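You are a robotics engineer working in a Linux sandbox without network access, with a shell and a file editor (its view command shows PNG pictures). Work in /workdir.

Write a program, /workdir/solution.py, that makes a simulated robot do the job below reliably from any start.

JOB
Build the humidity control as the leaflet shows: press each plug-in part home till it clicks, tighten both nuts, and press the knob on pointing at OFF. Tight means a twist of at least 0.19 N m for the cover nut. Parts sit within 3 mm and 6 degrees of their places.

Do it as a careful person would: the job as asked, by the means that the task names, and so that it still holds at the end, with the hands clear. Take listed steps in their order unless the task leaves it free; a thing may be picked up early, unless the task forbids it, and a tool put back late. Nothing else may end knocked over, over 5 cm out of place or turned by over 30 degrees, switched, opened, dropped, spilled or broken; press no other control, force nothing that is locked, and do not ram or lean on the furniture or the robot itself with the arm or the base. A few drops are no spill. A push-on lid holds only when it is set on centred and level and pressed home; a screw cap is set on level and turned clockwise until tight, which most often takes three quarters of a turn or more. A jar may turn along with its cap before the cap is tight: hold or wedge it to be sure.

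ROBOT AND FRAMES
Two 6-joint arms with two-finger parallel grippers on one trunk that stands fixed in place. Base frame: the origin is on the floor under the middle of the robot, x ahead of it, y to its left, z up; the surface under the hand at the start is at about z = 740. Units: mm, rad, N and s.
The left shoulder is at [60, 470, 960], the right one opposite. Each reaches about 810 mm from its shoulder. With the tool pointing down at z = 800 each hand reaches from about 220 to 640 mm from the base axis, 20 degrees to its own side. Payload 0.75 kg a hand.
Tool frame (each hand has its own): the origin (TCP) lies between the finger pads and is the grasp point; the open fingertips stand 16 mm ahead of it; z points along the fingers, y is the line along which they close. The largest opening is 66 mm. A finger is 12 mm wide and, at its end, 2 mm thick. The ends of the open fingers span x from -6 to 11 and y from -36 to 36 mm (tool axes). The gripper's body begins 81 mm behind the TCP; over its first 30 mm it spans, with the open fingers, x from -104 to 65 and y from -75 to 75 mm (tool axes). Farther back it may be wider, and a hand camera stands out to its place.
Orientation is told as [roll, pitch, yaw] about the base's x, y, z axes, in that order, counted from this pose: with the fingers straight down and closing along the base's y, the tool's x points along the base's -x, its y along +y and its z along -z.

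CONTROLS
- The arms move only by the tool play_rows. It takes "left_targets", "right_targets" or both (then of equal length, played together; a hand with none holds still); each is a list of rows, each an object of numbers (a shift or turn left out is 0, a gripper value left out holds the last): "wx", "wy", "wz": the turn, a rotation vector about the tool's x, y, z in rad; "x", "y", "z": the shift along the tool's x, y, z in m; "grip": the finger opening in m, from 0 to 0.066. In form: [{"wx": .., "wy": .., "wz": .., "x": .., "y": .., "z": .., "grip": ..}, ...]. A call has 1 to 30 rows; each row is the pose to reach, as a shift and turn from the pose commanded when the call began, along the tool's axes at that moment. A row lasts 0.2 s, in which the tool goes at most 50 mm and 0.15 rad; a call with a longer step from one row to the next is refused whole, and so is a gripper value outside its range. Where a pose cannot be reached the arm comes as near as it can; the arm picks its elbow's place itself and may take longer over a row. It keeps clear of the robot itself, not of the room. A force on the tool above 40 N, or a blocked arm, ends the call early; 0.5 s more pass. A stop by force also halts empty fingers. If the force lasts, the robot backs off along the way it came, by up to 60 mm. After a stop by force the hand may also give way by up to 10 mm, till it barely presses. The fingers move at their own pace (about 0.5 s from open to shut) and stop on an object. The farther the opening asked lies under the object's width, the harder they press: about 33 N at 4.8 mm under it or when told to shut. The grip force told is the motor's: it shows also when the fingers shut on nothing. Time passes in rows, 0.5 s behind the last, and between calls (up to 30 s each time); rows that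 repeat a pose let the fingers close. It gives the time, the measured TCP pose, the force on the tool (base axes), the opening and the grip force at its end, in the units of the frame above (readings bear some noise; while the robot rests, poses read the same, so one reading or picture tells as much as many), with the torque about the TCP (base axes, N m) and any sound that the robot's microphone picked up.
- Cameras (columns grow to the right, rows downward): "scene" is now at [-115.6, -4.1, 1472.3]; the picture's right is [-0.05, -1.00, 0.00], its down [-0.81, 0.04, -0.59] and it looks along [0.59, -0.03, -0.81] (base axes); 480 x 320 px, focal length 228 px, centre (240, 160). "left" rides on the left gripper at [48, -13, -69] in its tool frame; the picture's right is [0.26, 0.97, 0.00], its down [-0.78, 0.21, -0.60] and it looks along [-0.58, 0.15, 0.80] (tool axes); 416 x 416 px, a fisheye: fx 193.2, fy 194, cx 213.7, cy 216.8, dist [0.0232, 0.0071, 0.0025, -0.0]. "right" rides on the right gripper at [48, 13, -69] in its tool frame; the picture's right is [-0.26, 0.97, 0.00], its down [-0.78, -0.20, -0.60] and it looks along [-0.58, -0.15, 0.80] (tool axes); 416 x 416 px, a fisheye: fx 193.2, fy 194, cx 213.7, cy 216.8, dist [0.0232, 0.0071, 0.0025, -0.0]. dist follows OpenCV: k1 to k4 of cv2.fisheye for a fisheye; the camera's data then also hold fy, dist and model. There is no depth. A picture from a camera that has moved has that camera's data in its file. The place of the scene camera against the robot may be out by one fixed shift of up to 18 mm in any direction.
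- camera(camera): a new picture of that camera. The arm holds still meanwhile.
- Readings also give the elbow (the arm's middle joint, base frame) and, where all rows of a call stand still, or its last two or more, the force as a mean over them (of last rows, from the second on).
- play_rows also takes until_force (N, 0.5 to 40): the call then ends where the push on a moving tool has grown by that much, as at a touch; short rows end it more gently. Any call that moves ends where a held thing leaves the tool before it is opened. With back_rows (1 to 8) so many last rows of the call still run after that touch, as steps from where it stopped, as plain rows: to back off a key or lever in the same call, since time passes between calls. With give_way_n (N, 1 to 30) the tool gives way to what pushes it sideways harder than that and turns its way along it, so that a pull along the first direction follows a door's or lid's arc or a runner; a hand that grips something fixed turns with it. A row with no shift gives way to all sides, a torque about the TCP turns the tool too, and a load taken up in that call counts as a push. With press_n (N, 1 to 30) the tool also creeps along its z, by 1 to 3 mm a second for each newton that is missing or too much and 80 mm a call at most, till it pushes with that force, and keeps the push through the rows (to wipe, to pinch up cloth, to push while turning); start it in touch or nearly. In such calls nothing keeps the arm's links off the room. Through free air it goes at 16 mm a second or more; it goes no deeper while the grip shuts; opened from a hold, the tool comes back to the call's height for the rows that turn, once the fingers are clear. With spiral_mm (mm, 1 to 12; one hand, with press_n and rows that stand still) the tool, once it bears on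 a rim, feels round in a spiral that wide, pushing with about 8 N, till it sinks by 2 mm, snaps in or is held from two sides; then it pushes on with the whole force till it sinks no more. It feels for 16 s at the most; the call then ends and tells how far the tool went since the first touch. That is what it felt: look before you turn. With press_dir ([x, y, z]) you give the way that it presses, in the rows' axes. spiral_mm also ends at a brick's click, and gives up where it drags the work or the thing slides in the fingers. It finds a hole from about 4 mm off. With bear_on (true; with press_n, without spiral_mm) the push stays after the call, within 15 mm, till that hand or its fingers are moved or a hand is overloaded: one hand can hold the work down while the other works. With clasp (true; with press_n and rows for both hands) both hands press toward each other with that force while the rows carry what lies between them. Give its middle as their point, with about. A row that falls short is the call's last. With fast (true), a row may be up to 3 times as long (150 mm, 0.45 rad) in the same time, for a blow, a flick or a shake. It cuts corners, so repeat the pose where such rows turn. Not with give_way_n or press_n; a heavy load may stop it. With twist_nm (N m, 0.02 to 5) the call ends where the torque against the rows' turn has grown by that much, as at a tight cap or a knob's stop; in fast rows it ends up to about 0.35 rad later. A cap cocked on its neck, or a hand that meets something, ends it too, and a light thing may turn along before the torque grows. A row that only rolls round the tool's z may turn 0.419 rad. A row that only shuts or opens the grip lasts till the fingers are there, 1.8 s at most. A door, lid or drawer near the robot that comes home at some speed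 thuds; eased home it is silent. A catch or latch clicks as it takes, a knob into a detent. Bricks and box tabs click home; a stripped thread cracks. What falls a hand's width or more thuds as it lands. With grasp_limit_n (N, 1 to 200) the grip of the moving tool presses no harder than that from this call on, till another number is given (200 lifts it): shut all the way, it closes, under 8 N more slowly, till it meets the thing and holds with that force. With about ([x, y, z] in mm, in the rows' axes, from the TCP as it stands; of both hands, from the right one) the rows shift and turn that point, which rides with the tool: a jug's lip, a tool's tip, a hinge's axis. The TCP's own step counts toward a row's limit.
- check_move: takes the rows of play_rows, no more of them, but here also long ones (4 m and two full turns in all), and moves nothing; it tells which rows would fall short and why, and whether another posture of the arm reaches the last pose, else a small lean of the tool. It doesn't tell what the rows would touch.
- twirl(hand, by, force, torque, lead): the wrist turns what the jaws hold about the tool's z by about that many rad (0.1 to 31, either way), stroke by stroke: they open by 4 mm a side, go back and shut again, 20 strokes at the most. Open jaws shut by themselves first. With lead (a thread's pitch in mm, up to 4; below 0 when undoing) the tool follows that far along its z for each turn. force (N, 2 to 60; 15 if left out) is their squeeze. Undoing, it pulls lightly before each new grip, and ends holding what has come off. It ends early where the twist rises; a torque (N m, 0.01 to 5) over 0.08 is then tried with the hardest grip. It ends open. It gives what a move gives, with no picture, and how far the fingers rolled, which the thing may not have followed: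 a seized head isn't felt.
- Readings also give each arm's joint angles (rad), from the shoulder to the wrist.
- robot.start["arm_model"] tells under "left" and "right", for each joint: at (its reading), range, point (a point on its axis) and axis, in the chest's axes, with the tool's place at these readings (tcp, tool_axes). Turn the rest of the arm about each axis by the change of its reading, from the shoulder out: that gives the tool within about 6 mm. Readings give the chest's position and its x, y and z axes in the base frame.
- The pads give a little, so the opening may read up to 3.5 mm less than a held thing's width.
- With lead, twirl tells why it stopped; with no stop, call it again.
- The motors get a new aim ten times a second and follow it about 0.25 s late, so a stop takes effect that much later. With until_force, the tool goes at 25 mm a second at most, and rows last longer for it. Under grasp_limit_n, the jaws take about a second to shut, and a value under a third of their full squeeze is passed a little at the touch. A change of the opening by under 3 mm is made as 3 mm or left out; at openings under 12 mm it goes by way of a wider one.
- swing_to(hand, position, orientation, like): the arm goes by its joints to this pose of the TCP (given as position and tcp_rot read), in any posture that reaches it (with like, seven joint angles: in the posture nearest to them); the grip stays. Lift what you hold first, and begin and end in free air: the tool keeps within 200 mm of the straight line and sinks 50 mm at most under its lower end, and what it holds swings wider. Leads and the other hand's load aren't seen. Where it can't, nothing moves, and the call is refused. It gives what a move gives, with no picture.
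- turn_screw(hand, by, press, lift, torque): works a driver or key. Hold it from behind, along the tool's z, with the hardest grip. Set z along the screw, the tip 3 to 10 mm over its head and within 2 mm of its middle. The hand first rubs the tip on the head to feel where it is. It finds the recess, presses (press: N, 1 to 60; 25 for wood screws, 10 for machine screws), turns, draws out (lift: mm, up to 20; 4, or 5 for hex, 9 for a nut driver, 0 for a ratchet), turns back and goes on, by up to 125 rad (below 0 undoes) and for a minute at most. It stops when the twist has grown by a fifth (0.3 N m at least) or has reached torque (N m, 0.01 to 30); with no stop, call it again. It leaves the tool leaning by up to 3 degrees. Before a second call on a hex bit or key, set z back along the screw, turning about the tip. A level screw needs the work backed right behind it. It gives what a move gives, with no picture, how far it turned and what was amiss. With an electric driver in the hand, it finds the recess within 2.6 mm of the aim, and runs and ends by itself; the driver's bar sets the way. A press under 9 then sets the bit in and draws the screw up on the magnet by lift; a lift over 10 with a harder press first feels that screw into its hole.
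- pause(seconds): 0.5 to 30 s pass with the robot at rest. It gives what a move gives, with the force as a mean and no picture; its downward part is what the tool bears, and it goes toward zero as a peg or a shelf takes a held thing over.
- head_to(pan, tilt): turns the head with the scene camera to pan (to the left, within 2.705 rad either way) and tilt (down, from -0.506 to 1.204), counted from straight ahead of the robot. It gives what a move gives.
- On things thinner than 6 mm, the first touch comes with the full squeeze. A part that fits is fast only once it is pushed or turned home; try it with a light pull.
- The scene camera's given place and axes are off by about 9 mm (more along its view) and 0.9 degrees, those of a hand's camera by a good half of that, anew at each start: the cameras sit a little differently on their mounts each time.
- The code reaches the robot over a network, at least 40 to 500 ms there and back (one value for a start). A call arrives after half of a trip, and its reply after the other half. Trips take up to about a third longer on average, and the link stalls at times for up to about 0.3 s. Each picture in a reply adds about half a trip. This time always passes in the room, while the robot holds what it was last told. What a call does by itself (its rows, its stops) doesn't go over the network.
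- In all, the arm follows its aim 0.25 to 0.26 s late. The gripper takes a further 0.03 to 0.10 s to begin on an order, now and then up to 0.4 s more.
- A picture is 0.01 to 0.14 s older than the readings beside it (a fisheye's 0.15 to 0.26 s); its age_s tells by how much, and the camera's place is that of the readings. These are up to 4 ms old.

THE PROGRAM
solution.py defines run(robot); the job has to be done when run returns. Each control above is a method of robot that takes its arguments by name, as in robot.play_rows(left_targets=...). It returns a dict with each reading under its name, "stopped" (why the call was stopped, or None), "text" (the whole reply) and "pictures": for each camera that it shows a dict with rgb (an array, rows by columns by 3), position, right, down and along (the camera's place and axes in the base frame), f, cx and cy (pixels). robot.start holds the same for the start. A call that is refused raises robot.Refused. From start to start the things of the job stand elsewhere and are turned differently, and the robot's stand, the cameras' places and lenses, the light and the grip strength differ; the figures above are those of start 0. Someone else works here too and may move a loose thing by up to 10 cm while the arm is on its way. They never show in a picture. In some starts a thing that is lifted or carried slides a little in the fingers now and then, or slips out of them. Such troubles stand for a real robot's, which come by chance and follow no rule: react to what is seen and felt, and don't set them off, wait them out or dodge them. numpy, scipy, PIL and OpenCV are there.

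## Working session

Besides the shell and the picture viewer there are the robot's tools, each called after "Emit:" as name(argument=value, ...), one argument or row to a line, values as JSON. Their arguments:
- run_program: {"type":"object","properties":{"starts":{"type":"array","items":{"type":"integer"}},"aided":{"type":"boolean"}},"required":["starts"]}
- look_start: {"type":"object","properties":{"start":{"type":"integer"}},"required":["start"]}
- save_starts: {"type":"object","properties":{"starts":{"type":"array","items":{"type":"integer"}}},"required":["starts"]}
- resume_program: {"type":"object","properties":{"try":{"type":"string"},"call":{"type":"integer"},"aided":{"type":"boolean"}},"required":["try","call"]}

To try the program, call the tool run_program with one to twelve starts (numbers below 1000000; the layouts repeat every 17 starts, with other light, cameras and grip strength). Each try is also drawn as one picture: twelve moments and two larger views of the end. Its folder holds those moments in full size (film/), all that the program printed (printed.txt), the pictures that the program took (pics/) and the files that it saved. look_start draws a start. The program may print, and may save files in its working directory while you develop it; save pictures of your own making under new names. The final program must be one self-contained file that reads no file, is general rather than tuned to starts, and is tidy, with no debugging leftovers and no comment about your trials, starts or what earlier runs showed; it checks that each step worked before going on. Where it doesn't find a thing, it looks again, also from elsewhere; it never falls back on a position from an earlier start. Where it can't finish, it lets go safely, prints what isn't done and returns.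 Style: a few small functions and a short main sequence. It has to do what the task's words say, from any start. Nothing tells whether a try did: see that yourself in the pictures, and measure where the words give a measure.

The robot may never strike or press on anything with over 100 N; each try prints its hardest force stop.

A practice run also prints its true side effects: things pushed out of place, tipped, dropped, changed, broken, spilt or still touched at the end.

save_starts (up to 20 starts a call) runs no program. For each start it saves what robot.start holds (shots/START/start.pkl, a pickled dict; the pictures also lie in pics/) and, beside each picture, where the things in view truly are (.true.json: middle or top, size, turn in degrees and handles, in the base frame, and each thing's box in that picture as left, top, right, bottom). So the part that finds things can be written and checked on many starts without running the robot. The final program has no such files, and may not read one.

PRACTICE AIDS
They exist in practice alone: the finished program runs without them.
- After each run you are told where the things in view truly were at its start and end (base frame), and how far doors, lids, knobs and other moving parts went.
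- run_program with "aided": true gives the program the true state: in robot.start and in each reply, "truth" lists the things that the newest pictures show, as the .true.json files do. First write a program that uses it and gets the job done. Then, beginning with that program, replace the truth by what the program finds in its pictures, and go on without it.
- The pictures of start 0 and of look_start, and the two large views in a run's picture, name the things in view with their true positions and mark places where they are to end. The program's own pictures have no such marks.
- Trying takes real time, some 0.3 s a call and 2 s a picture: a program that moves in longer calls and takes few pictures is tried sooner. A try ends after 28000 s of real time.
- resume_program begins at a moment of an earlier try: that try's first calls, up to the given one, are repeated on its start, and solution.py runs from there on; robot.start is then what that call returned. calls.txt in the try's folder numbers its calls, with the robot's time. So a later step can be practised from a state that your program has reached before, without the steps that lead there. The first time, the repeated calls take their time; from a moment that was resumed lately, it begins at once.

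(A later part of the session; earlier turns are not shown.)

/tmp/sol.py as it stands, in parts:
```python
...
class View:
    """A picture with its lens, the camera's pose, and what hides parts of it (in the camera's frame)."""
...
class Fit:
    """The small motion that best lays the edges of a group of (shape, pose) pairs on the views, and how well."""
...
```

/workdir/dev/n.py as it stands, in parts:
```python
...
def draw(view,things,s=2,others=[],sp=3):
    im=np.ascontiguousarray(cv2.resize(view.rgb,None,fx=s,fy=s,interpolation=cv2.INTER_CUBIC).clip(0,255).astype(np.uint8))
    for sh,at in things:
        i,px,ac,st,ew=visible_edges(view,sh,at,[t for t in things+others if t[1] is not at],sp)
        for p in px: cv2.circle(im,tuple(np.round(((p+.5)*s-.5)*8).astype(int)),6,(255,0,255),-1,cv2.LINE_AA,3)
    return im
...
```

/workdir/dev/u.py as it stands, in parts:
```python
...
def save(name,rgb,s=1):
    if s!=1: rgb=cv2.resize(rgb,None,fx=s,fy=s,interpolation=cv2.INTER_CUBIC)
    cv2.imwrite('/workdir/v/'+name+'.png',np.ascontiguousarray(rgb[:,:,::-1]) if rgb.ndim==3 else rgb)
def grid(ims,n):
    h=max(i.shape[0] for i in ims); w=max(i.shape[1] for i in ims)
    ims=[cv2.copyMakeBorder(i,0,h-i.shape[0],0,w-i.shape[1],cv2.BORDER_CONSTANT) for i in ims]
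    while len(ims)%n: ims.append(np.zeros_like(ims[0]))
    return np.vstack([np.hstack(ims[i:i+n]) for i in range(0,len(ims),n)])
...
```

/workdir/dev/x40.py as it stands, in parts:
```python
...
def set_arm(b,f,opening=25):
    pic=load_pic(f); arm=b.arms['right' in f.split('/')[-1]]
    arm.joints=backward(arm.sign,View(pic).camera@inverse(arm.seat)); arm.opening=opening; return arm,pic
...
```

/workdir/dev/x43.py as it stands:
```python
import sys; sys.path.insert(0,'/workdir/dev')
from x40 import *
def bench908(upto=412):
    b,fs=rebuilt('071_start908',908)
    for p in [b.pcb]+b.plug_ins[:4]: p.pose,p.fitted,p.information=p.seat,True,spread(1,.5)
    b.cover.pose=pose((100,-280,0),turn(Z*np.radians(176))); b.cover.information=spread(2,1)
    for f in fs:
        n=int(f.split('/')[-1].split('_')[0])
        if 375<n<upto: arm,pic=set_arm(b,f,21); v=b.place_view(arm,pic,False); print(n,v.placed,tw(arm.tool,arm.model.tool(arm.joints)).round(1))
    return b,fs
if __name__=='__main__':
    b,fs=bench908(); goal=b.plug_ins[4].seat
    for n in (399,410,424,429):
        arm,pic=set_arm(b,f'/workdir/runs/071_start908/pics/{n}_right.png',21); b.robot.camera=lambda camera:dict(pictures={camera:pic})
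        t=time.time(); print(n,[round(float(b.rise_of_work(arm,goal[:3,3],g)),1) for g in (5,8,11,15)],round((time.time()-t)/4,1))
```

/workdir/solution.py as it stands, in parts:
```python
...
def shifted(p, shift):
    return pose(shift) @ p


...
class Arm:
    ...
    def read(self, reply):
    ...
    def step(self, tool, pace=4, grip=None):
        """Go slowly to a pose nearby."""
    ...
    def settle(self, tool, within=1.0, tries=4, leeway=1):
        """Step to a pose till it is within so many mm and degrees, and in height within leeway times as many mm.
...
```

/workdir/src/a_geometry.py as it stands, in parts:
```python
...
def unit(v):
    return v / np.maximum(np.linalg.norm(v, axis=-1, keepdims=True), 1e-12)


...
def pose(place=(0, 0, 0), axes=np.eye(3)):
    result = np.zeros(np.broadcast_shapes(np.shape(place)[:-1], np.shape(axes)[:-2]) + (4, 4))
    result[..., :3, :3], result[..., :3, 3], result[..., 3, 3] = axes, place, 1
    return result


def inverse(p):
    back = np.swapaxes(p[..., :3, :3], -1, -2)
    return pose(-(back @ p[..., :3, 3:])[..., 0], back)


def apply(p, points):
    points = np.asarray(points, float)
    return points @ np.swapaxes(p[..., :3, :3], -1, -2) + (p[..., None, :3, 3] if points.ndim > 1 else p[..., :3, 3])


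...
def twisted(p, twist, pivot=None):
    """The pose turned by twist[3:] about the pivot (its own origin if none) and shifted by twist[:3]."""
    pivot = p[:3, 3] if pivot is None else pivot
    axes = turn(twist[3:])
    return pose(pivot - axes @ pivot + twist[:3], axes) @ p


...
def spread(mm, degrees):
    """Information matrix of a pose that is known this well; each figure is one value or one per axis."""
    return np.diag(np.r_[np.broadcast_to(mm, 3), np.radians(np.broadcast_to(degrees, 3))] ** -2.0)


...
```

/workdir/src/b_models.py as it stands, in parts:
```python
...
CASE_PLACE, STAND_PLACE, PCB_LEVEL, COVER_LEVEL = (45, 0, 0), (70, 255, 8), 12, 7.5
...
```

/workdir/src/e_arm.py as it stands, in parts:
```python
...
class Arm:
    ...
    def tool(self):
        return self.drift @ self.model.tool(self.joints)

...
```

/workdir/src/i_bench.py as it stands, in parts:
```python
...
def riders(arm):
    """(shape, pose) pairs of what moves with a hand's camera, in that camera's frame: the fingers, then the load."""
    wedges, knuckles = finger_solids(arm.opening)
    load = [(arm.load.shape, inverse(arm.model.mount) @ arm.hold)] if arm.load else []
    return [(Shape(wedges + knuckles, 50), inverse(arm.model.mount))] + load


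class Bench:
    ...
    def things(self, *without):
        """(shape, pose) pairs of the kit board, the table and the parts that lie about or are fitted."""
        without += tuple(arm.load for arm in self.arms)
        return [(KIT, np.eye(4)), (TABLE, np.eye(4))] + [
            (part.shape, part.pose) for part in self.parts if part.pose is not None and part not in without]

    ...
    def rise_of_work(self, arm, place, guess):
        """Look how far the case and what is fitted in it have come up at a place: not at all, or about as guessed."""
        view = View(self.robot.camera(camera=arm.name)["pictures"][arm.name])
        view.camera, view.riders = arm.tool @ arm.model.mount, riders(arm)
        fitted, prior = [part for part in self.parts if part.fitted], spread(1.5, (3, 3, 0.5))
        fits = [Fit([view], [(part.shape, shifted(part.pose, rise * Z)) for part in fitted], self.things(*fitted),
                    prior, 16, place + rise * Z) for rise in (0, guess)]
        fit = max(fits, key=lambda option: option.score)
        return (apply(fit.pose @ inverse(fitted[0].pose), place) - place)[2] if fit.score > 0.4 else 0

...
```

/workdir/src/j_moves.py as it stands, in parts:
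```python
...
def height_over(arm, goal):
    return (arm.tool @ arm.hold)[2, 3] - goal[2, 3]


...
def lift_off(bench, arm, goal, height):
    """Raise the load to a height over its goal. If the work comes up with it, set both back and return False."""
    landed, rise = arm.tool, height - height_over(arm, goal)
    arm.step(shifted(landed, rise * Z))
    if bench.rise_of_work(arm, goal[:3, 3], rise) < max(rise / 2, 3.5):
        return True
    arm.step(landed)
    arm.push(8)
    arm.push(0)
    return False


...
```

View /workdir/v/a.png

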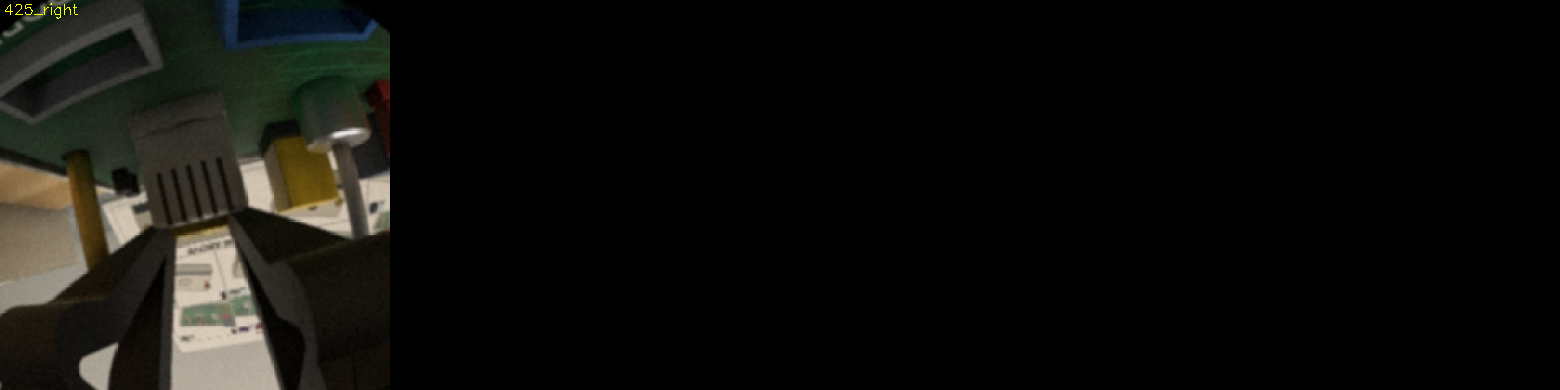

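```bash
cd /workdir; cat > dev/x45.py <<'EOF'
import sys; sys.path.insert(0,'/workdir/dev')
from x43 import *
b,fs=bench908(); goal=b.plug_ins[4].seat; place=goal[:3,3]; ims=[]
for f in ('071_start908/pics/399_right.png','071_start908/pics/410_right.png','071_start908/pics/424_right.png','074_start908/pics/425_right.png'):
    arm,pic=set_arm(b,'/workdir/runs/'+f,21); view=View(pic); view.camera,view.riders=arm.tool@arm.model.mount,riders(arm)
    fitted=[p for p in b.parts if p.fitted]; print(f,arm.tool[:3,3].round(1)); best=None
    for rise,reach,tl in itertools.product((0,4,8.3),(16,30),(0,1)):
        d=unit((place-CASE_PLACE)*(1,1,0)); M=twisted(np.eye(4),np.r_[0,0,rise,tl*rise/150*np.cross(d,Z)],place)
        g=[(p.shape,M@p.pose) for p in fitted]
        ft=Fit([view],g,b.things(*fitted),spread(1.5,(3,3,.5)),reach,place+rise*Z); m=ft.pose@inverse(fitted[0].pose)
        print('  ',rise,reach,tl,round(ft.score,2),ft.count,(apply(m,place)-place).round(1),tw(m,np.eye(4))[3:].round(1))
        if best is None or ft.score>best[0]: best=ft.score,m
    ims.append(draw(view,[(p.shape,best[1]@p.pose) for p in fitted],1,sp=3))
save('a',grid(ims,4))
EOF
python dev/x45.py | tail -52
```

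```text
071_start908/pics/399_right.png [ 62.3 -53.9  83.7]
   0 16 0 0.53 1258 [ 0.5 -0.1 -0.7] [-0.  -0.2  0.4]
   0 16 1 0.53 1258 [ 0.5 -0.1 -0.7] [-0.  -0.2  0.4]
   0 30 0 0.53 1258 [ 0.5 -0.1 -0.7] [-0.  -0.2  0.4]
   0 30 1 0.53 1258 [ 0.5 -0.1 -0.7] [-0.  -0.2  0.4]
   4 16 0 0.53 1260 [ 0.5 -0.1 -0.6] [-0.  -0.3  0.4]
   4 16 1 0.53 1260 [ 0.5 -0.1 -0.6] [-0.  -0.2  0.4]
   4 30 0 0.53 1259 [ 0.5 -0.1 -0.6] [-0.  -0.3  0.4]
   4 30 1 0.53 1261 [ 0.5 -0.1 -0.6] [-0.  -0.3  0.4]
   8.3 16 0 0.41 1269 [ 0.3 -0.4  1.5] [-1.1  0.7  0.5]
   8.3 16 1 0.41 1271 [ 0.3 -0.4  1.5] [-1.1  0.6  0.5]
   8.3 30 0 0.47 1265 [-0.  -0.1 -0. ] [-0.2  1.2  0.4]
   8.3 30 1 0.46 1265 [-0.1 -0.1 -0. ] [-0.2  1.2  0.4]
071_start908/pics/410_right.png [ 61.4 -52.5  66.3]
   0 16 0 0.52 1489 [ 0.2 -0.   0.2] [ 0.  -0.4  0.3]
   0 16 1 0.52 1489 [ 0.2 -0.   0.2] [ 0.  -0.4  0.3]
   0 30 0 0.52 1489 [ 0.2 -0.   0.2] [ 0.  -0.4  0.3]
   0 30 1 0.52 1489 [ 0.2 -0.   0.2] [ 0.  -0.4  0.3]
   4 16 0 0.52 1488 [ 0.2 -0.   0.3] [ 0.  -0.4  0.3]
   4 16 1 0.52 1486 [ 0.2 -0.   0.3] [ 0.  -0.5  0.3]
   4 30 0 0.52 1488 [ 0.2 -0.   0.3] [ 0.  -0.5  0.3]
   4 30 1 0.52 1486 [ 0.2 -0.   0.3] [ 0.  -0.4  0.3]
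   8.3 16 0 0.27 1546 [0.7 0.6 7.1] [ 1.6 -0.2  0.3]
   8.3 16 1 0.48 1488 [ 1.  -0.1  1.5] [-0.4 -1.9  0.4]
   8.3 30 0 0.52 1487 [ 0.3 -0.   0.4] [ 0.  -0.5  0.3]
   8.3 30 1 0.52 1487 [ 0.3 -0.   0.4] [ 0.  -0.5  0.3]
071_start908/pics/424_right.png [ 60.2 -51.5  67.7]
   0 16 0 0.22 1552 [0.4 1.5 4.5] [-0.7 -0.1 -0.6]
   0 16 1 0.22 1552 [0.4 1.5 4.5] [-0.7 -0.1 -0.6]
   0 30 0 0.47 1570 [ 1.4  0.8 12.5] [-3.8 -2.7 -0.2]
   0 30 1 0.47 1570 [ 1.4  0.8 12.5] [-3.8 -2.7 -0.2]
   4 16 0 0.47 1570 [ 1.4  0.8 12.6] [-3.8 -2.8 -0.2]
   4 16 1 0.33 1543 [ 2.2  1.9 10.7] [-1.4 -2.8  0. ]
   4 30 0 0.47 1568 [ 1.4  0.8 12.6] [-3.8 -2.8 -0.2]
   4 30 1 0.47 1570 [ 1.4  0.8 12.6] [-3.8 -2.8 -0.2]
   8.3 16 0 0.47 1573 [ 1.4  0.9 12.7] [-3.8 -2.9 -0.2]
   8.3 16 1 0.47 1572 [ 1.4  0.9 12.7] [-3.8 -2.9 -0.2]
   8.3 30 0 0.47 1573 [ 1.4  0.8 12.7] [-3.8 -2.9 -0.2]
   8.3 30 1 0.47 1574 [ 1.4  0.9 12.7] [-3.8 -2.9 -0.2]
074_start908/pics/425_right.png [ 59.4 -52.3  56.1]
   0 16 0 0.51 1597 [0.1 0.4 0.6] [-0.  -0.4  0.3]
   0 16 1 0.51 1597 [0.1 0.4 0.6] [-0.  -0.4  0.3]
   0 30 0 0.51 1598 [0.1 0.4 0.6] [-0.  -0.4  0.3]
   0 30 1 0.51 1598 [0.1 0.4 0.6] [-0.  -0.4  0.3]
   4 16 0 0.51 1601 [0.2 0.4 0.7] [-0.  -0.5  0.3]
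   4 16 1 0.51 1602 [0.2 0.4 0.8] [-0.  -0.6  0.3]
   4 30 0 0.51 1601 [0.2 0.4 0.7] [-0.  -0.5  0.3]
   4 30 1 0.51 1601 [0.2 0.4 0.7] [-0.  -0.5  0.3]
   8.3 16 0 0.25 1514 [-0.4  0.8  6.9] [1.7 1.3 0.2]
   8.3 16 1 0.44 1612 [0.7 0.2 2.3] [-0.4 -1.9  0.2]
   8.3 30 0 0.51 1607 [0.2 0.4 0.9] [-0.  -0.6  0.3]
   8.3 30 1 0.51 1606 [0.2 0.4 0.9] [-0.  -0.7  0.3]
```

View /workdir/v/a.png

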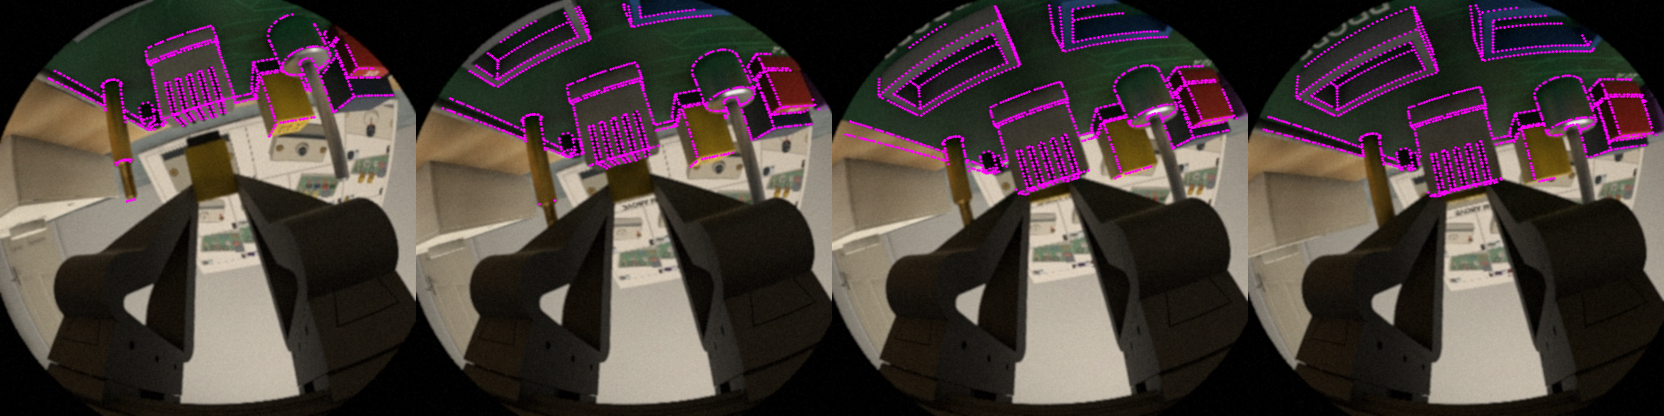

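```bash
cd /workdir; python - <<'EOF'
s=open('src/j_moves.py').read()
old='''    landed, rise = arm.tool, height - height_over(arm, goal)
    arm.step(shifted(landed, rise * Z))
    if bench.rise_of_work(arm, goal[:3, 3], rise) < max(rise / 2, 3.5):
        return True
    arm.step(landed)
'''
new='''    landed = arm.tool
    arm.settle(shifted(landed, (height - height_over(arm, goal)) * Z), 2, 3)
    if bench.rise_of_work(arm, goal[:3, 3], arm.tool[2, 3] - landed[2, 3]) < 4:
        return True
    arm.settle(landed, 1, 3, 2)
'''
assert old in s; open('src/j_moves.py','w').write(s.replace(old,new))
s=open('src/i_bench.py').read()
old="prior, 16, place + rise * Z)"; assert old in s
open('src/i_bench.py','w').write(s.replace(old,"prior, 26, place + rise * Z)"))
EOF
printf "import sys; sys.path.insert(0,'/workdir/dev')\nfrom x44 import run\n" > solution.py
```

```text
(no output)
```

Emit:
resume_program(
  try="071_start908",
  call=373,
  aided=true,
)

```text
start 908: the program ran to its end; ended at 721 s after 35 calls; force stops 0; side effects: none; picture: runs/075_start908/film.png
truly, at the start (base frame, mm): circuit board middle [590.0, 295.0, 796.0], turned -90.0 degrees; control cover middle [620.0, -240.0, 783.0], turned 86.0 degrees; plug-in relay middle [370.0, 448.0, 757.0], turned 80.0 degrees; plug-in relay middle [496.0, 368.0, 763.0], turned -71.0 degrees; purple fuse middle [416.0, 157.0, 756.0], turned 99.0 degrees; red fuse middle [522.0, 441.0, 744.0], turned 157.0 degrees; humidity sensor middle [455.0, 86.0, 759.0], turned 158.0 degrees; green terminal plug middle [372.0, -176.0, 758.0], turned -66.0 degrees; orange terminal plug middle [352.0, -25.0, 754.0], turned 54.0 degrees; blue terminal plug middle [393.0, -231.0, 758.0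], turned 107.0 degrees; grey terminal plug middle [374.0, -93.0, 758.0], turned -102.0 degrees; cover nut middle [470.0, -250.0, 758.0], turned 91.0 degrees; cover nut middle [355.0, -358.0, 747.0], turned -90.0 degrees; control knob middle [446.0, 20.0, 762.0], turned -85.0 degrees; control kit board middle [520.0, 40.0, 750.0], turned -90.0 degrees; control case middle [565.0, 40.0, 787.0], turned -90.0 degrees
truly, at the end (base frame, mm): circuit board middle [565.0, 40.0, 800.0], turned -90.0 degrees; control cover middle [620.0, -240.0, 783.0], turned 86.0 degrees; plug-in relay middle [600.0, -13.0, 786.0], turned 90.0 degrees; plug-in relay middle [600.0, 35.0, 786.0], turned 89.0 degrees; purple fuse middle [563.0, 100.0, 780.0], turned 90.0 degrees; red fuse middle [563.0, 70.0, 780.0], turned 90.0 degrees; humidity sensor middle [560.0, -8.0, 784.0], turned 90.0 degrees; green terminal plug middle [372.0, -176.0, 758.0], turned -66.0 degrees; orange terminal plug middle [351.0, -25.0, 754.0], turned 55.0 degrees; blue terminal plug middle [393.0, -231.0, 758.0], turned 107.0 degrees; grey terminal plug middle [374.0, -93.0, 758.0], turned -102.0 degrees; cover nut middle [470.0, -250.0, 758.0], turned 91.0 degrees; cover nut middle [355.0, -358.0, 747.0], turned -90.0 degrees; control knob middle [446.0, 20.0, 762.0], turned -85.0 degrees
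```

```bash
cd /workdir; cp bak/solution_071.py solution.py; cut -c1-220 $(ls -d runs/*_start908 | tail -1)/log.txt | tail -n +6 | head -40
```

```text
 #3 push 0 [ 1.  1. -1.] went [-0.  -0.1 -0.   0.1  0.1 -0. ] at [ 80.9 -52.1  16.9] j4 [-0. -0.]
 #6 settled in 3 [-1.3 -0.8 -1.3 -0.4  0.4 -0.1]
RISE 6.9 guess 7.1
 #8 settled in 1 [ 0.1 -0.4  0.4  0.5 -0.1 -0.2]
 #9 push 8 [-0. -1. 12.] went [ 0.4  0.  -0.3 -0.2 -0.3  0.2] at [ 81.7 -52.2  17. ] j4 [ 0.03 -0.  ]
 #10 push 0 [0. 1. 0.] went [-0.2  0.4  0.1 -0.   0.1  0.1] at [ 81.5 -51.9  17.1] j4 [-0.01 -0.  ]
 #11 grip [26.8] 26.8 moved [-0.2  0.1 -0.3]
 #19 match 0.65 1472
 #26 settled in 6 [ 0.7  0.3  2.7 -0.2 -0.4  0.2]
 #27 push 9 [ 3.  2. 11.] went [-0.1  0.  -0.1 -0.2 -0.2 -0.1] at [ 84.6 -51.5  58.6] j4 [0.01 0.01]
 #28 push 18 [ 2.  2. 20.] went [-0.  -0.4 -0.1 -0.1  0.1 -0. ] at [ 84.6 -51.9  58.5] j4 [0.01 0.03]
 #29 push 25 [ 6.  5. 28.] went [-0.2 -0.2 -0.3 -0.1 -0.  -0.2] at [ 84.5 -52.2  58.1] j4 [0.02 0.04]
   #30  {'heard': 'snap'} [5.85, 4.55, 33.95]
 #30 push 32 [ 6.  5. 34.] went [ 0.4 -1.3 -0.3 -0.2  0.2 -0.2] at [ 84.9 -53.5  57.8] j4 [0.02 0.04]
 #31 push 0 [-0.  0.  1.] went [ 0.1  1.1  0.8  0.1  0.1 -0.2] at [ 85.  -52.4  58.6] j4 [-0.   -0.01]
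fitted True
circuit board [565.0, 40.0, 800.0] -90.0 0
control cover [620.0, -240.0, 783.0] 86.0 0
plug-in relay [600.0, -13.0, 786.0] 90.0 3
plug-in relay [600.0, 35.0, 786.0] 89.0 1
purple fuse [563.0, 100.0, 780.0] 90.0 0
red fuse [563.0, 70.0, 780.0] 90.0 0
humidity sensor [560.0, -8.0, 784.0] 90.0 0
green terminal plug [372.0, -176.0, 758.0] -66.0 90
orange terminal plug [351.0, -25.0, 754.0] 55.0 64
blue terminal plug [393.0, -231.0, 758.0] 107.0 90
grey terminal plug [374.0, -93.0, 758.0] -102.0 90
cover nut [470.0, -250.0, 758.0] 91.0 0
cover nut [355.0, -358.0, 747.0] -90.0 0
control knob [446.0, 20.0, 762.0] -85.0 0
```

```bash
cd /workdir; ls; ls bak | tail -20; ls src; cat src/[a-k]_*.py > /tmp/cand.py; awk 'length>120' /tmp/cand.py; wc /tmp/cand.py solution.py; diff /tmp/cand.py solution.py; cmp solution.py bak/solution_071.py && echo same
```

```text
__pycache__
bak
dev
pics
runs
shots
solution.py
src
start0
truth_all.txt
v
solution_047.py
solution_054.py
solution_058.py
solution_067.py
solution_071.py
src_067
src_071
src_w10a
src_w10b
src_w11a
src_w11b
src_w12a
src_w5
src_w7a
src_w8a
src_w9a
src_w9b
a_geometry.py
b_models.py
c_vision.py
d_kinematics.py
e_arm.py
f_parts.py
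g_plan.py
h_search.py
i_bench.py
j_moves.py
k_job.py
  2074  13412 106885 /tmp/cand.py
  2045  13213 105441 solution.py
  4119  26625 212326 total
1343,1349d1342
< def riders(arm):
<     """(shape, pose) pairs of what moves with a hand's camera, in that camera's frame: the fingers, then the load."""
<     wedges, knuckles = finger_solids(arm.opening)
<     load = [(arm.load.shape, inverse(arm.model.mount) @ arm.hold)] if arm.load else []
<     return [(Shape(wedges + knuckles, 50), inverse(arm.model.mount))] + load
< 
< 
1384a1378
>         wedges, knuckles = finger_solids(arm.opening)
1386d1379
<             wedges, knuckles = finger_solids(arm.opening)
1391c1384,1386
<         view.riders = riders(arm)
---
>         view.riders = [(Shape(wedges + knuckles, 50), inverse(arm.model.mount))]
>         if arm.load:
>             view.riders.append((arm.load.shape, inverse(arm.model.mount) @ arm.hold))
1470,1479d1464
<     def rise_of_work(self, arm, place, guess):
<         """Look how far the case and what is fitted in it have come up at a place: not at all, or about as guessed."""
<         view = View(self.robot.camera(camera=arm.name)["pictures"][arm.name])
<         view.camera, view.riders = arm.tool @ arm.model.mount, riders(arm)
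<         fitted, prior = [part for part in self.parts if part.fitted], spread(1.5, (3, 3, 0.5))
<         fits = [Fit([view], [(part.shape, shifted(part.pose, rise * Z)) for part in fitted], self.things(*fitted),
<                     prior, 26, place + rise * Z) for rise in (0, guess)]
<         fit = max(fits, key=lambda option: option.score)
<         return (apply(fit.pose @ inverse(fitted[0].pose), place) - place)[2] if fit.score > 0.4 else 0
< 
1766,1777d1750
< def lift_off(bench, arm, goal, height):
<     """Raise the load to a height over its goal. If the work comes up with it, set both back and return False."""
<     landed = arm.tool
<     arm.settle(shifted(landed, (height - height_over(arm, goal)) * Z), 2, 3)
<     if bench.rise_of_work(arm, goal[:3, 3], arm.tool[2, 3] - landed[2, 3]) < 4:
<         return True
<     arm.settle(landed, 1, 3, 2)
<     arm.push(8)
<     arm.push(0)
<     return False
< 
< 
1779,1780c1752
<     """Set the load lightly on a socket or a pin of that depth; when asked again, a little to another side,
<     unless it has gone in and is wedged there."""
---
>     """Set the load lightly on a socket or a pin of that depth; when asked again, a little to another side."""
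1795,1796c1767
<         if not lift_off(bench, arm, goal, depth + 4):
<             return
---
>         arm.step(shifted(arm.tool, (depth + 4 - height_over(arm, goal)) * Z))
1821c1792
<     """Press the load in till it clicks. Where it is wedged, or the arm is too stretched, shut fingertips do that."""
---
>     """Press the load in till it clicks. An arm at full stretch is too weak, and leaves that to shut fingertips."""
same
```

```bash
cd /workdir; cp /tmp/cand.py bak/solution_076.py; cp -r src bak/src_076; cp /tmp/cand.py solution.py; python -c "
import runpy; m=runpy.run_path('solution.py'); print('run' in m)"; python -m pyflakes solution.py 2>&1 | head; ls runs | tail -8; cat src/j_moves.py
```

```text
True
python3.13: No module named pyflakes
071_start911
071_start913
071_start914
071_start916
071_start917
073_start908
074_start908
075_start908


# ---------------------------------------------------------------- taking a part and putting it down

def lifted(tool, height):
    """The tool's pose moved up in the plane between its fingers."""
    return shifted(tool, height * unit(Z - tool[:3, 1] * tool[2, 1]))


def take(bench, arm, part, grasp, opening):
    """Pick a part up, unless a close look shows that it lies otherwise than the grasp was meant for."""
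    planned = part.pose
    bench.travel(arm, lifted(planned @ grasp, 32), opening)
    bench.confirm(part, bench.look(arm))
    if distance(part.pose, planned)[1] > 25:
        return
    tool = part.pose @ grasp
    for height in (18, 9, 3):
        arm.step(lifted(tool, height))
    arm.settle(tool, 1.2, 5, 1.3)
    hold = part.squeezed(inverse(arm.tool) @ part.pose)
    arm.grip(0)
    if not opening - 26 < arm.opening < opening - 3 or arm.opening < 3:
        raise Setback(f"the fingers missed the {part.name}")
    arm.load, arm.width, arm.hold, arm.first_hold = part, arm.opening, hold, hold
    arm.heard, part.taken_from = "", part.pose
    if not part.is_in_pocket():
        arm.step(shifted(arm.tool, 12 * Z))
    elif not arm.pull_out():
        arm.load = None
        raise Setback(f"the {part.name} is caught in its pocket")
    arm.step(shifted(arm.tool, (LIFT - 12) * Z))
    bench.check_hold(arm)


def holding(arm, goal, height):
    """The tool's pose that has the load so high over a goal."""
    return shifted(goal, height * Z) @ inverse(arm.hold)


def height_over(arm, goal):
    return (arm.tool @ arm.hold)[2, 3] - goal[2, 3]


def bring(bench, arm, goal, heights):
    """Carry the load over the goal and down to the last of the heights, looking on the way."""
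    bench.travel(arm, holding(arm, goal, heights[0]))
    for height in heights[1:]:
        bench.check_hold(arm)
        arm.settle(holding(arm, goal, height), 1.2, 3, 2.5)
    arm.settle(holding(arm, goal, heights[-1]), 0.9, 3, 3)


def withdraw(arm, gap):
    arm.grip(arm.opening + gap + 1)
    arm.load, tool = None, arm.tool
    for height in (8, 20, 36):
        arm.step(lifted(tool, height), 6)


def put_down(bench, arm, place):
    part = arm.load
    bring(bench, arm, place, (25, 10, 4))
    arm.step(holding(arm, place, -2))
    part.pose = shifted(place, (apply(arm.tool @ arm.hold, part.middle) - apply(place, part.middle)) * (1, 1, 0))
    part.information = spread((3, 3, 0.2), (0.3, 0.3, 5))
    withdraw(arm, TAKE_GAP)
    bench.confirm(part, bench.look(arm))


def let_go(bench, arm):
    """Put the load down on a free spot, tilted as it is."""
    part, relief = arm.load, bench.relief()
    axes = about(Z, np.radians(np.arange(0, 360, 15))) @ (arm.tool @ arm.hold)[:3, :3]
    places = np.concatenate([part.resting(axes, x, y, 0) for x, y in relief.free_spots()])
    places = shifted(places, np.maximum(4 - arm.hand.lowest(places @ inverse(arm.hold)), 0)[:, None] * Z)
    tools = places @ inverse(arm.hold)
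    crowding = arm.hand.crowding(relief, tools, arm.opening + TAKE_GAP)
    crowding += relief.crowding(apply(shifted(places, 4.2 * Z), part.skin))
    put_down(bench, arm, places[np.argmin(posture_cost(arm, tools) + np.minimum(crowding, 100))])


def best_touch(bench, part, tracks, rolls):
    """A cost, an arm and the poses in which its shut fingertips follow the best of some tracks of points."""
    before, after, axes = bench.relief(), bench.relief(part), leaning(np.arange(0, 360, 5), np.arange(0, 61, 3), rolls)
    corners = np.array(list(itertools.product((-1.3, 8.7), (-1.3, 1.3), [FINGERTIP])))
    tips = corners[(axes[:, 2] @ corners.T).argmin(1)]
    tools, options = pose(-(axes @ tips[..., None])[..., 0], axes), [(np.inf, None, None)]
    for arm, track in itertools.product(bench.arms, tracks):
        paths = shifted(tools[:, None], track)
        costs = posture_cost(arm, paths, rise=30).max(1) + mistrust(part, paths[:, 0])
        costs += (track[-1] - track[0]) @ unit(part.centre - arm.shoulder) / 15
        for i in np.argsort(costs)[:min(np.isfinite(costs).sum(), 1200 // len(tracks))]:
            if np.isfinite(crowding := arm.hand.crowding(before, paths[i, 0], 0)):
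                options.append((costs[i] + max(crowding, *arm.hand.crowding(after, paths[i], 0)), arm, paths[i]))
    return min(options, key=lambda option: option[0])


def touch(bench, part, tracks, rolls):
    """Set the shut fingertips at the beginning of the best track; returns the arm and its poses along that."""
    _, arm, path = best_touch(bench, part, tracks, rolls)
    if arm is None:
        raise Setback(f"the {part.name} is out of reach")
    bench.travel(arm, shifted(path[0], 25 * Z), 0)
    bench.look(arm)
    arm.step(shifted(path[0], 10 * Z))
    arm.settle(path[0], 1, 4)
    arm.hold = pose(PINCH)
    return arm, path


def shoving_tracks(part, relief):
    """Tracks that begin low beside a part and push it along where it has room."""
    points = apply(part.pose, part.skin) - part.centre
    for way, length in itertools.product(about(Z, np.radians(np.arange(0, 360, 15)))[:, 0], (40, 70)):
        middles = part.centre + way * np.arange(0, length + 1, 10)[:, None]
        if -190 < middles[-1, 0] < 150 and relief.crowding(points + middles[:, None] + 3 * Z).max() < 2:
            yield middles + way * (np.min(points @ way) - 6) + Z * (points[:, 2].min() + 6)


def shove(bench, part):
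    """Push a part that cannot be grasped toward an arm."""
    arm, path = touch(bench, part, list(shoving_tracks(part, bench.relief(part))), (-25, 0, 25, 155, 180, 205))
    for tool in path[1:]:
        arm.step(tool)
    arm.step(shifted(path[-2], 20 * Z))
    before, part.pose = part.pose, None
    bench.find(part, shifted(before, path[-2, :3, 3] - path[0, :3, 3]))
    if distance(part.pose, before)[0] < 5:
        part.misses.append(path[0])
        raise Setback(f"the {part.name} did not move")


# ---------------------------------------------------------------- fitting a part

def lower(bench, arm, goal):
    """Thread the circuit board or the cover over the studs and down onto its seat."""
    part, top = arm.load, arm.load.rise
    bring(bench, arm, goal, (top + 4, top - 2))
    for height in np.linspace(top - 9, 1, 9):
        if height > 25:
            bench.check_hold(arm)
        arm.settle(holding(arm, goal, height), 1.1, 3, 3)
        if height_over(arm, goal) > height + 5:
            arm.seek(3)
    arm.push(3)
    if height_over(arm, goal) > 3:
        arm.seek(3)
    arm.push(0)
    if height_over(arm, goal) > 3:
        raise Setback(f"the {part.name} did not go down")
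    part.pose, part.fitted, part.information = goal, True, spread(1, 0.5)
    withdraw(arm, RELEASE_GAP + 3)


def is_astray(arm, goal):
    miss = difference(arm.tool @ arm.hold, goal)
    return np.hypot(*miss[:2]) > 3.5 or np.linalg.norm(miss[3:]) > 0.12


def nudges(arm):
    """Small level shifts to try in turn. They reach further along the camera's sight, which tells depth poorly."""
    sight = arm.tool[:3, :3] @ unit(PINCH - arm.model.mount[:3, 3]) * (1, 1, 0)
    ring = np.vstack([np.zeros((2, 3)), 1.3 * about(Z, np.arange(5) * 0.8 * np.pi)[:, 0]])
    return ring + np.outer(0.8 * sight @ sight + 0.6 * ring @ sight, sight)


def lift_off(bench, arm, goal, height):
    """Raise the load to a height over its goal. If the work comes up with it, set both back and return False."""
    landed = arm.tool
    arm.settle(shifted(landed, (height - height_over(arm, goal)) * Z), 2, 3)
    if bench.rise_of_work(arm, goal[:3, 3], arm.tool[2, 3] - landed[2, 3]) < 4:
        return True
    arm.settle(landed, 1, 3, 2)
    arm.push(8)
    arm.push(0)
    return False


def landings(bench, arm, goal, depth):
    """Set the load lightly on a socket or a pin of that depth; when asked again, a little to another side,
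    unless it has gone in and is wedged there."""
    bring(bench, arm, goal, depth + np.array([26, 12]))
    strays = 0
    for aim in shifted(goal, nudges(arm)):
        arm.settle(holding(arm, aim, depth + 5.5), 1, 3, 2)
        bench.check_hold(arm)
        arm.settle(holding(arm, aim, depth + 2.5), 0.6, 4, 2.5)
        if not is_astray(arm, aim):
            arm.push(3, holding(arm, aim, depth))
            arm.push(3)
        if is_astray(arm, aim):
            strays += 1
        else:
            yield
        arm.push(0)
        if not lift_off(bench, arm, goal, depth + 4):
            return
        if strays > 2:
            break
    raise Setback(f"the {arm.load.name} did not go in")


def press(arm, rim=np.inf):
    """Push harder and harder till there is a click, or the tool slides away or stands firm above the level of a rim.
    Returns the highest force."""
    start, extra, highest = arm.tool, -3, 0
    try:
        for force in (12, 20, 28, 35):
            went = difference(arm.tool, start)
            on_rim = force > 20 and went[2] > -0.5 and arm.tool[2, 3] > rim
            if "snap" in arm.heard or np.hypot(*went[:2]) > 3.5 or on_rim:
                break
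            arm.push(force + extra)
            extra, highest = np.clip(extra + force - arm.force[2], -9, 6), max(highest, arm.force[2])
    except Setback:
        arm.resume()
    arm.push(0)
    return highest


def press_home(bench, arm, goal):
    """Press the load in till it clicks. Where it is wedged, or the arm is too stretched, shut fingertips do that."""
    part = arm.load
    depth = SHAFT_DEPTH if part.round else FOOT - 0.4
    for attempt, _ in enumerate(landings(bench, arm, goal, depth)):
        stretched = arm.joints[1] > HIGHEST[1] - 0.1
        force = press(arm, np.inf if stretched or attempt > 2 else holding(arm, goal, depth - 2.1)[2, 3])
        entered = height_over(arm, goal) < depth - 1.2 and not is_astray(arm, goal)
        if "snap" in arm.heard or stretched and force < 29 and entered:
            break
    part.pose, part.fitted = goal, "snap" in arm.heard
    withdraw(arm, RELEASE_GAP)
    if not part.fitted:
        arm, path = touch(bench, part, [apply(goal, [Z * (part.size[2] + 1)])], (0, 180))
        arm.heard = ""
        press(arm)
        part.fitted = "snap" in arm.heard
        arm.step(shifted(path[0], 25 * Z))
    if not part.fitted:
        raise Setback(f"the {part.name} did not click")


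def set_on(bench, arm, goal):
    """Slide a nut down its stud to where the thread begins."""
    nut, start = arm.load, shifted(goal, THREAD * Z)
    for _ in landings(bench, arm, start, STUD_TOP - start[2, 3]):
        arm.push(4)
        if height_over(arm, start) < 3 and not is_astray(arm, start):
            break
    arm.push(0)
    nut.pose, nut.fitted, nut.information = goal, True, spread((0.3, 0.3, 3), 0.3)
    withdraw(arm, RELEASE_GAP + 3)


def best_stroke(bench, nut):
    """The arm, and its tool poses round the nut, that make the easiest long clockwise stroke."""
    ways, relief, options = grasps([(Y, None, Z * 8.5, 0)], np.arange(-45, 46, 5))[0], bench.relief(nut), []
    tools = nut.pose @ pose(axes=about(-Z, np.radians(np.arange(0, 660, 6)))) @ ways[:, None]
    for arm, arc in itertools.product(bench.arms, tools):
        jumps = np.abs(np.diff(arm.model.joints(arc), axis=0)).max(1) > 0.3
        costs = posture_cost(arm, arc, rise=25) + np.r_[np.where(jumps, np.inf, 0), 0]
        costs[costs < 5] += arm.hand.crowding(relief, arc[costs < 5], STROKE_OPENING)
        costs += 1 + 0.2 * bench.is_parked(arm)
        options += [(costs[first:first + count].mean() / count, arm, arc[first:first + count])
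                    for first in range(60) for count in (10, 16, 22, 28, 37, 46)]
    return min(options, key=lambda option: option[0])[1:]


def grip_nut(arm, path):
    """Grip the nut; returns the aims that turn it along a path of joint angles."""
    arm.grip(0)
    if not 19 < arm.opening < 27:
        raise Setback("the fingers missed the nut")
    start = arm.aim.copy()
    start[1] = arm.joints[1] + arm.leads(arm.joints)[1, 1] + 0.004  # the shoulder bears down, so the nut is not lifted
    return np.minimum(start + path - path[0], HIGHEST - 0.002)


def release_nut(arm):
    stopped = arm.reply["stopped"]
    arm.grip(STROKE_OPENING)
    if stopped:
        arm.resume()


def run_down(arm, path):
    """Turn the nut briskly by one stroke; returns whether it has begun to resist."""
    aims = grip_nut(arm, path)
    with contextlib.suppress(Setback):
        arm.play(aims[3::3], twist_nm=TIGHT, fast=True)
    snug = "torque" in (arm.reply["stopped"] or "") or arm.twist > TIGHT + WRIST_FRICTION
    release_nut(arm)
    return snug


def pull_tight(arm, path, needed):
    """Turn the nut in small steps till the twist read at rest is as needed or the fingers slip; returns its peak.
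    No twist stop is used here, since the wrist turns back after one and would ease the nut."""
    aims, peak = grip_nut(arm, path), 0
    with contextlib.suppress(Setback):
        for aim in [aim for a, b in zip(aims, aims[1:]) for aim in ((a + b) / 2, b)]:
            arm.play([aim] * 2)
            peak = max(peak, arm.twist)
            if peak >= needed or arm.twist < peak - TIGHT:
                break
    release_nut(arm)
    return peak


def tighten(bench, nut):
    """Turn a nut clockwise, stroke by stroke, till it bears well over the tight twist plus the wrist's friction."""
    arm, arc = best_stroke(bench, nut)
    bench.travel(arm, lifted(arc[0], 25), STROKE_OPENING)
    bench.confirm(nut, bench.look(arm))
    arm.step(lifted(arc[0], 8))
    arm.step(arc[0])
    path, lead = arm.joints_for(arc), arm.leads(arm.joints).mean(0)
    first, snug, reserve = 0, False, 0.13
    for _ in range(14 * 60 // len(arc)):
        if not arm.settle(arc[first], 1.4, 3):
            continue
        if snug:
            needed = TIGHT + WRIST_FRICTION + reserve
            peak = pull_tight(arm, path[first:first + 10], needed)
            if peak >= needed:
                return withdraw(arm, 2)
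            first, snug = 3 - first, peak > TIGHT  # the next grip meets the nut's flats at another angle
            reserve *= 0.75 if snug else 1  # a weak grip slips before the whole reserve is reached
        else:
            snug = run_down(arm, path[first:])
        reached = np.linalg.norm(path - arm.joints, axis=1).argmin()
        arm.play(path[first:max(reached, first + 1):3][::-1] + lead, fast=True)
        lead = lead + 0.7 * (path[first] - arm.joints)
    raise Setback(f"the {nut.name} did not get tight")
```

```bash
cd /workdir; cat src/k_job.py; ls runs | sed 's/.*_//' | sort -n | uniq | tr '\n' ' '
```

```text
# ---------------------------------------------------------------- the job

def recover(bench):
    """Get the hands clear after a setback, with the load if there still is one and it has not clicked in."""
    for arm in bench.arms:
        if arm.load:
            arm.load.pose, arm.load.fitted = arm.tool @ arm.hold, "snap" in arm.heard
            if arm.load.fitted or arm.opening < (arm.width - 2.5 if arm.load.small else 3):
                arm.load = None
        if not bench.is_parked(arm):
            with contextlib.suppress(Setback):
                arm.resume()
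                if arm.load is None:
                    arm.grip(arm.opening + 6)
                for _ in range(2):
                    if bench.outline(arm, arm.tool)[:, 2].min() < SAFE_LEVEL:
                        arm.step(shifted(arm.tool, 15 * Z))
            with contextlib.suppress(Setback):
                if arm.load:
                    bench.check_hold(arm)


def persist(bench, part, move):
    """Repeat a move till it returns True; a part that got away is looked for anew. Returns whether that worked."""
    setbacks, last = 0, None
    for _ in range(40):
        try:
            if part.pose is None:
                bench.find(part, last)
            if move(bench, part):
                return True
        except Setback as setback:
            print(f"{part.name}: {setback}")
            recover(bench)
            setbacks, last = setbacks + 1, last if part.pose is None else part.pose
            if not part.fitted and bench.holder(part) is None:
                part.pose = None
            if setbacks > 9:
                break
    return False


def move_toward(bench, part, goals, arrive):
    """Make the next move that brings a part to one of the goals."""
    step = plan(bench.arms, part, bench.relief(part), goals)
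    if step is None:
        return let_go(bench, bench.holder(part)) if bench.holder(part) else shove(bench, part)
    arm, grasp, opening, place, final = step
    tool, taken_for, part.taken_for = (place if arm.load else part.pose) @ grasp, part.taken_for, None
    if taken_for is not None and distance(tool, taken_for)[0] > 12:
        part.misses.append(taken_for)  # the hold has turned out unfit for the move that it was meant for
    try:
        if arm.load:
            (arrive if final else put_down)(bench, arm, place)
        else:
            take(bench, arm, part, grasp, opening)
            part.taken_for = place @ grasp if arm.load else None
    except Setback:
        part.misses.append(tool)
        raise


def make_reachable(bench, part):
    """Move a small part aside if it could not be taken once the parts before it are fitted."""
    earlier = bench.parts[1:bench.parts.index(part)]
    fitted = [(other.shape, other.seat) for other in earlier]
    later_on = Relief(bench.things(part, *earlier) + fitted + [(WALLS, np.eye(4))])
    if bench.holder(part) is None and plan(bench.arms, part, later_on, part.seat @ part.twins):
        return True
    move_toward(bench, part, resting_places(part, bench.relief(part))[0], put_down)


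def fit_plug_in(bench, part):
    if not part.fitted:
        move_toward(bench, part, part.seat @ part.twins, press_home)
    return part.fitted


def fit_knob(bench, knob):
    """The knob goes on from an upright pose alone, in which its pointer has been seen well."""
    if knob.fitted or (knob.taken_from if bench.holder(knob) else knob.pose)[2, 2] > 0.9:
        return fit_plug_in(bench, knob)
    places = resting_places(knob, bench.relief(knob))[0]
    move_toward(bench, knob, places[places[:, 2, 2] > 0.9], put_down)


def fit_large(bench, part):
    if bench.holder(part) or not part.is_seated():
        return move_toward(bench, part, part.seat @ part.twins, lower)
    if not verify(bench, part):
        raise Setback(f"the {part.name} does not sit at its place")
    return True


def fit_nut(bench, nut):
    on_stud = np.hypot(*(nut.centre - nut.seat[:3, 3])[:2]) < 7 and nut.centre[2] < STUD_TOP + 3.5
    if bench.holder(nut) or not on_stud:
        return move_toward(bench, nut, nut.seat @ nut.twins, set_on)
    nut.pose, nut.fitted = nut.seat, True
    tighten(bench, nut)
    return True


def verify(bench, part):
    """Look from two sides whether a part sits at its seat."""
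    part.fitted = False
    views = bench.views_of(part.centre, 2)
    if bench.refit(part, views, spread(2, (0.3, 0.3, 5) if part.small else 2)) > 0.45 and part.is_seated():
        part.pose, part.fitted = part.seat, True
    return part.fitted


def finish(bench):
    """Put down what is still held, and draw both arms back."""
    for arm in bench.arms:
        for _ in range(3):
            try:
                if arm.load:
                    let_go(bench, arm)
                bench.park(arm)
                break
            except Setback:
                recover(bench)


def run(robot):
    bench = Bench(robot)
    steps = [(bench.pcb, fit_large), *[(part, fit_plug_in) for part in bench.plug_ins], (bench.cover, fit_large),
             *[(nut, fit_nut) for nut in bench.nuts], (bench.knob, fit_knob)]
    for part, _ in steps:
        if part.small:
            persist(bench, part, make_reachable)
    while steps and persist(bench, *steps[0]):
        print(f"{steps.pop(0)[0].name}: done")
    with contextlib.suppress(Setback):
        if not steps and not verify(bench, bench.knob):
            print("The knob is on, but it may not point at OFF.")
    finish(bench)
    print("Not done: " + ", ".join(part.name for part, _ in steps) if steps else "The humidity control is built.")
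start0 start1 start10 start102 start103 start104 start105 start107 start108 start109 start11 start111 start113 start115 start12 start13 start14 start15 start16 start17 start2 start20 start204 start207 start209 start211 start212 start213 start214 start215 start217 start218 start219 start22 start220 start24 start25 start3 start32 start341 start342 start343 start344 start345 start346 start347 start348 start350 start352 start354 start355 start357 start358 start362 start366 start368 start369 start370 start373 start4 start49 start5 start510 start512 start513 start514 start517 start519 start520 start521 start522 start523 start526 start539 start6 start680 start681 start682 start683 start685 start686 start688 start689 start690 start692 start694 start695 start7 start701 start704 start708 start713 start720 start722 start723 start725 start727 start728 start729 start732 start733 start736 start8 start850 start852 start854 start855 start857 start858 start860 start861 start863 start864 start865 start866 start9 start902 start903 start904 start905 start907 start908 start910 start911 start913 start914 start916 start917 
```

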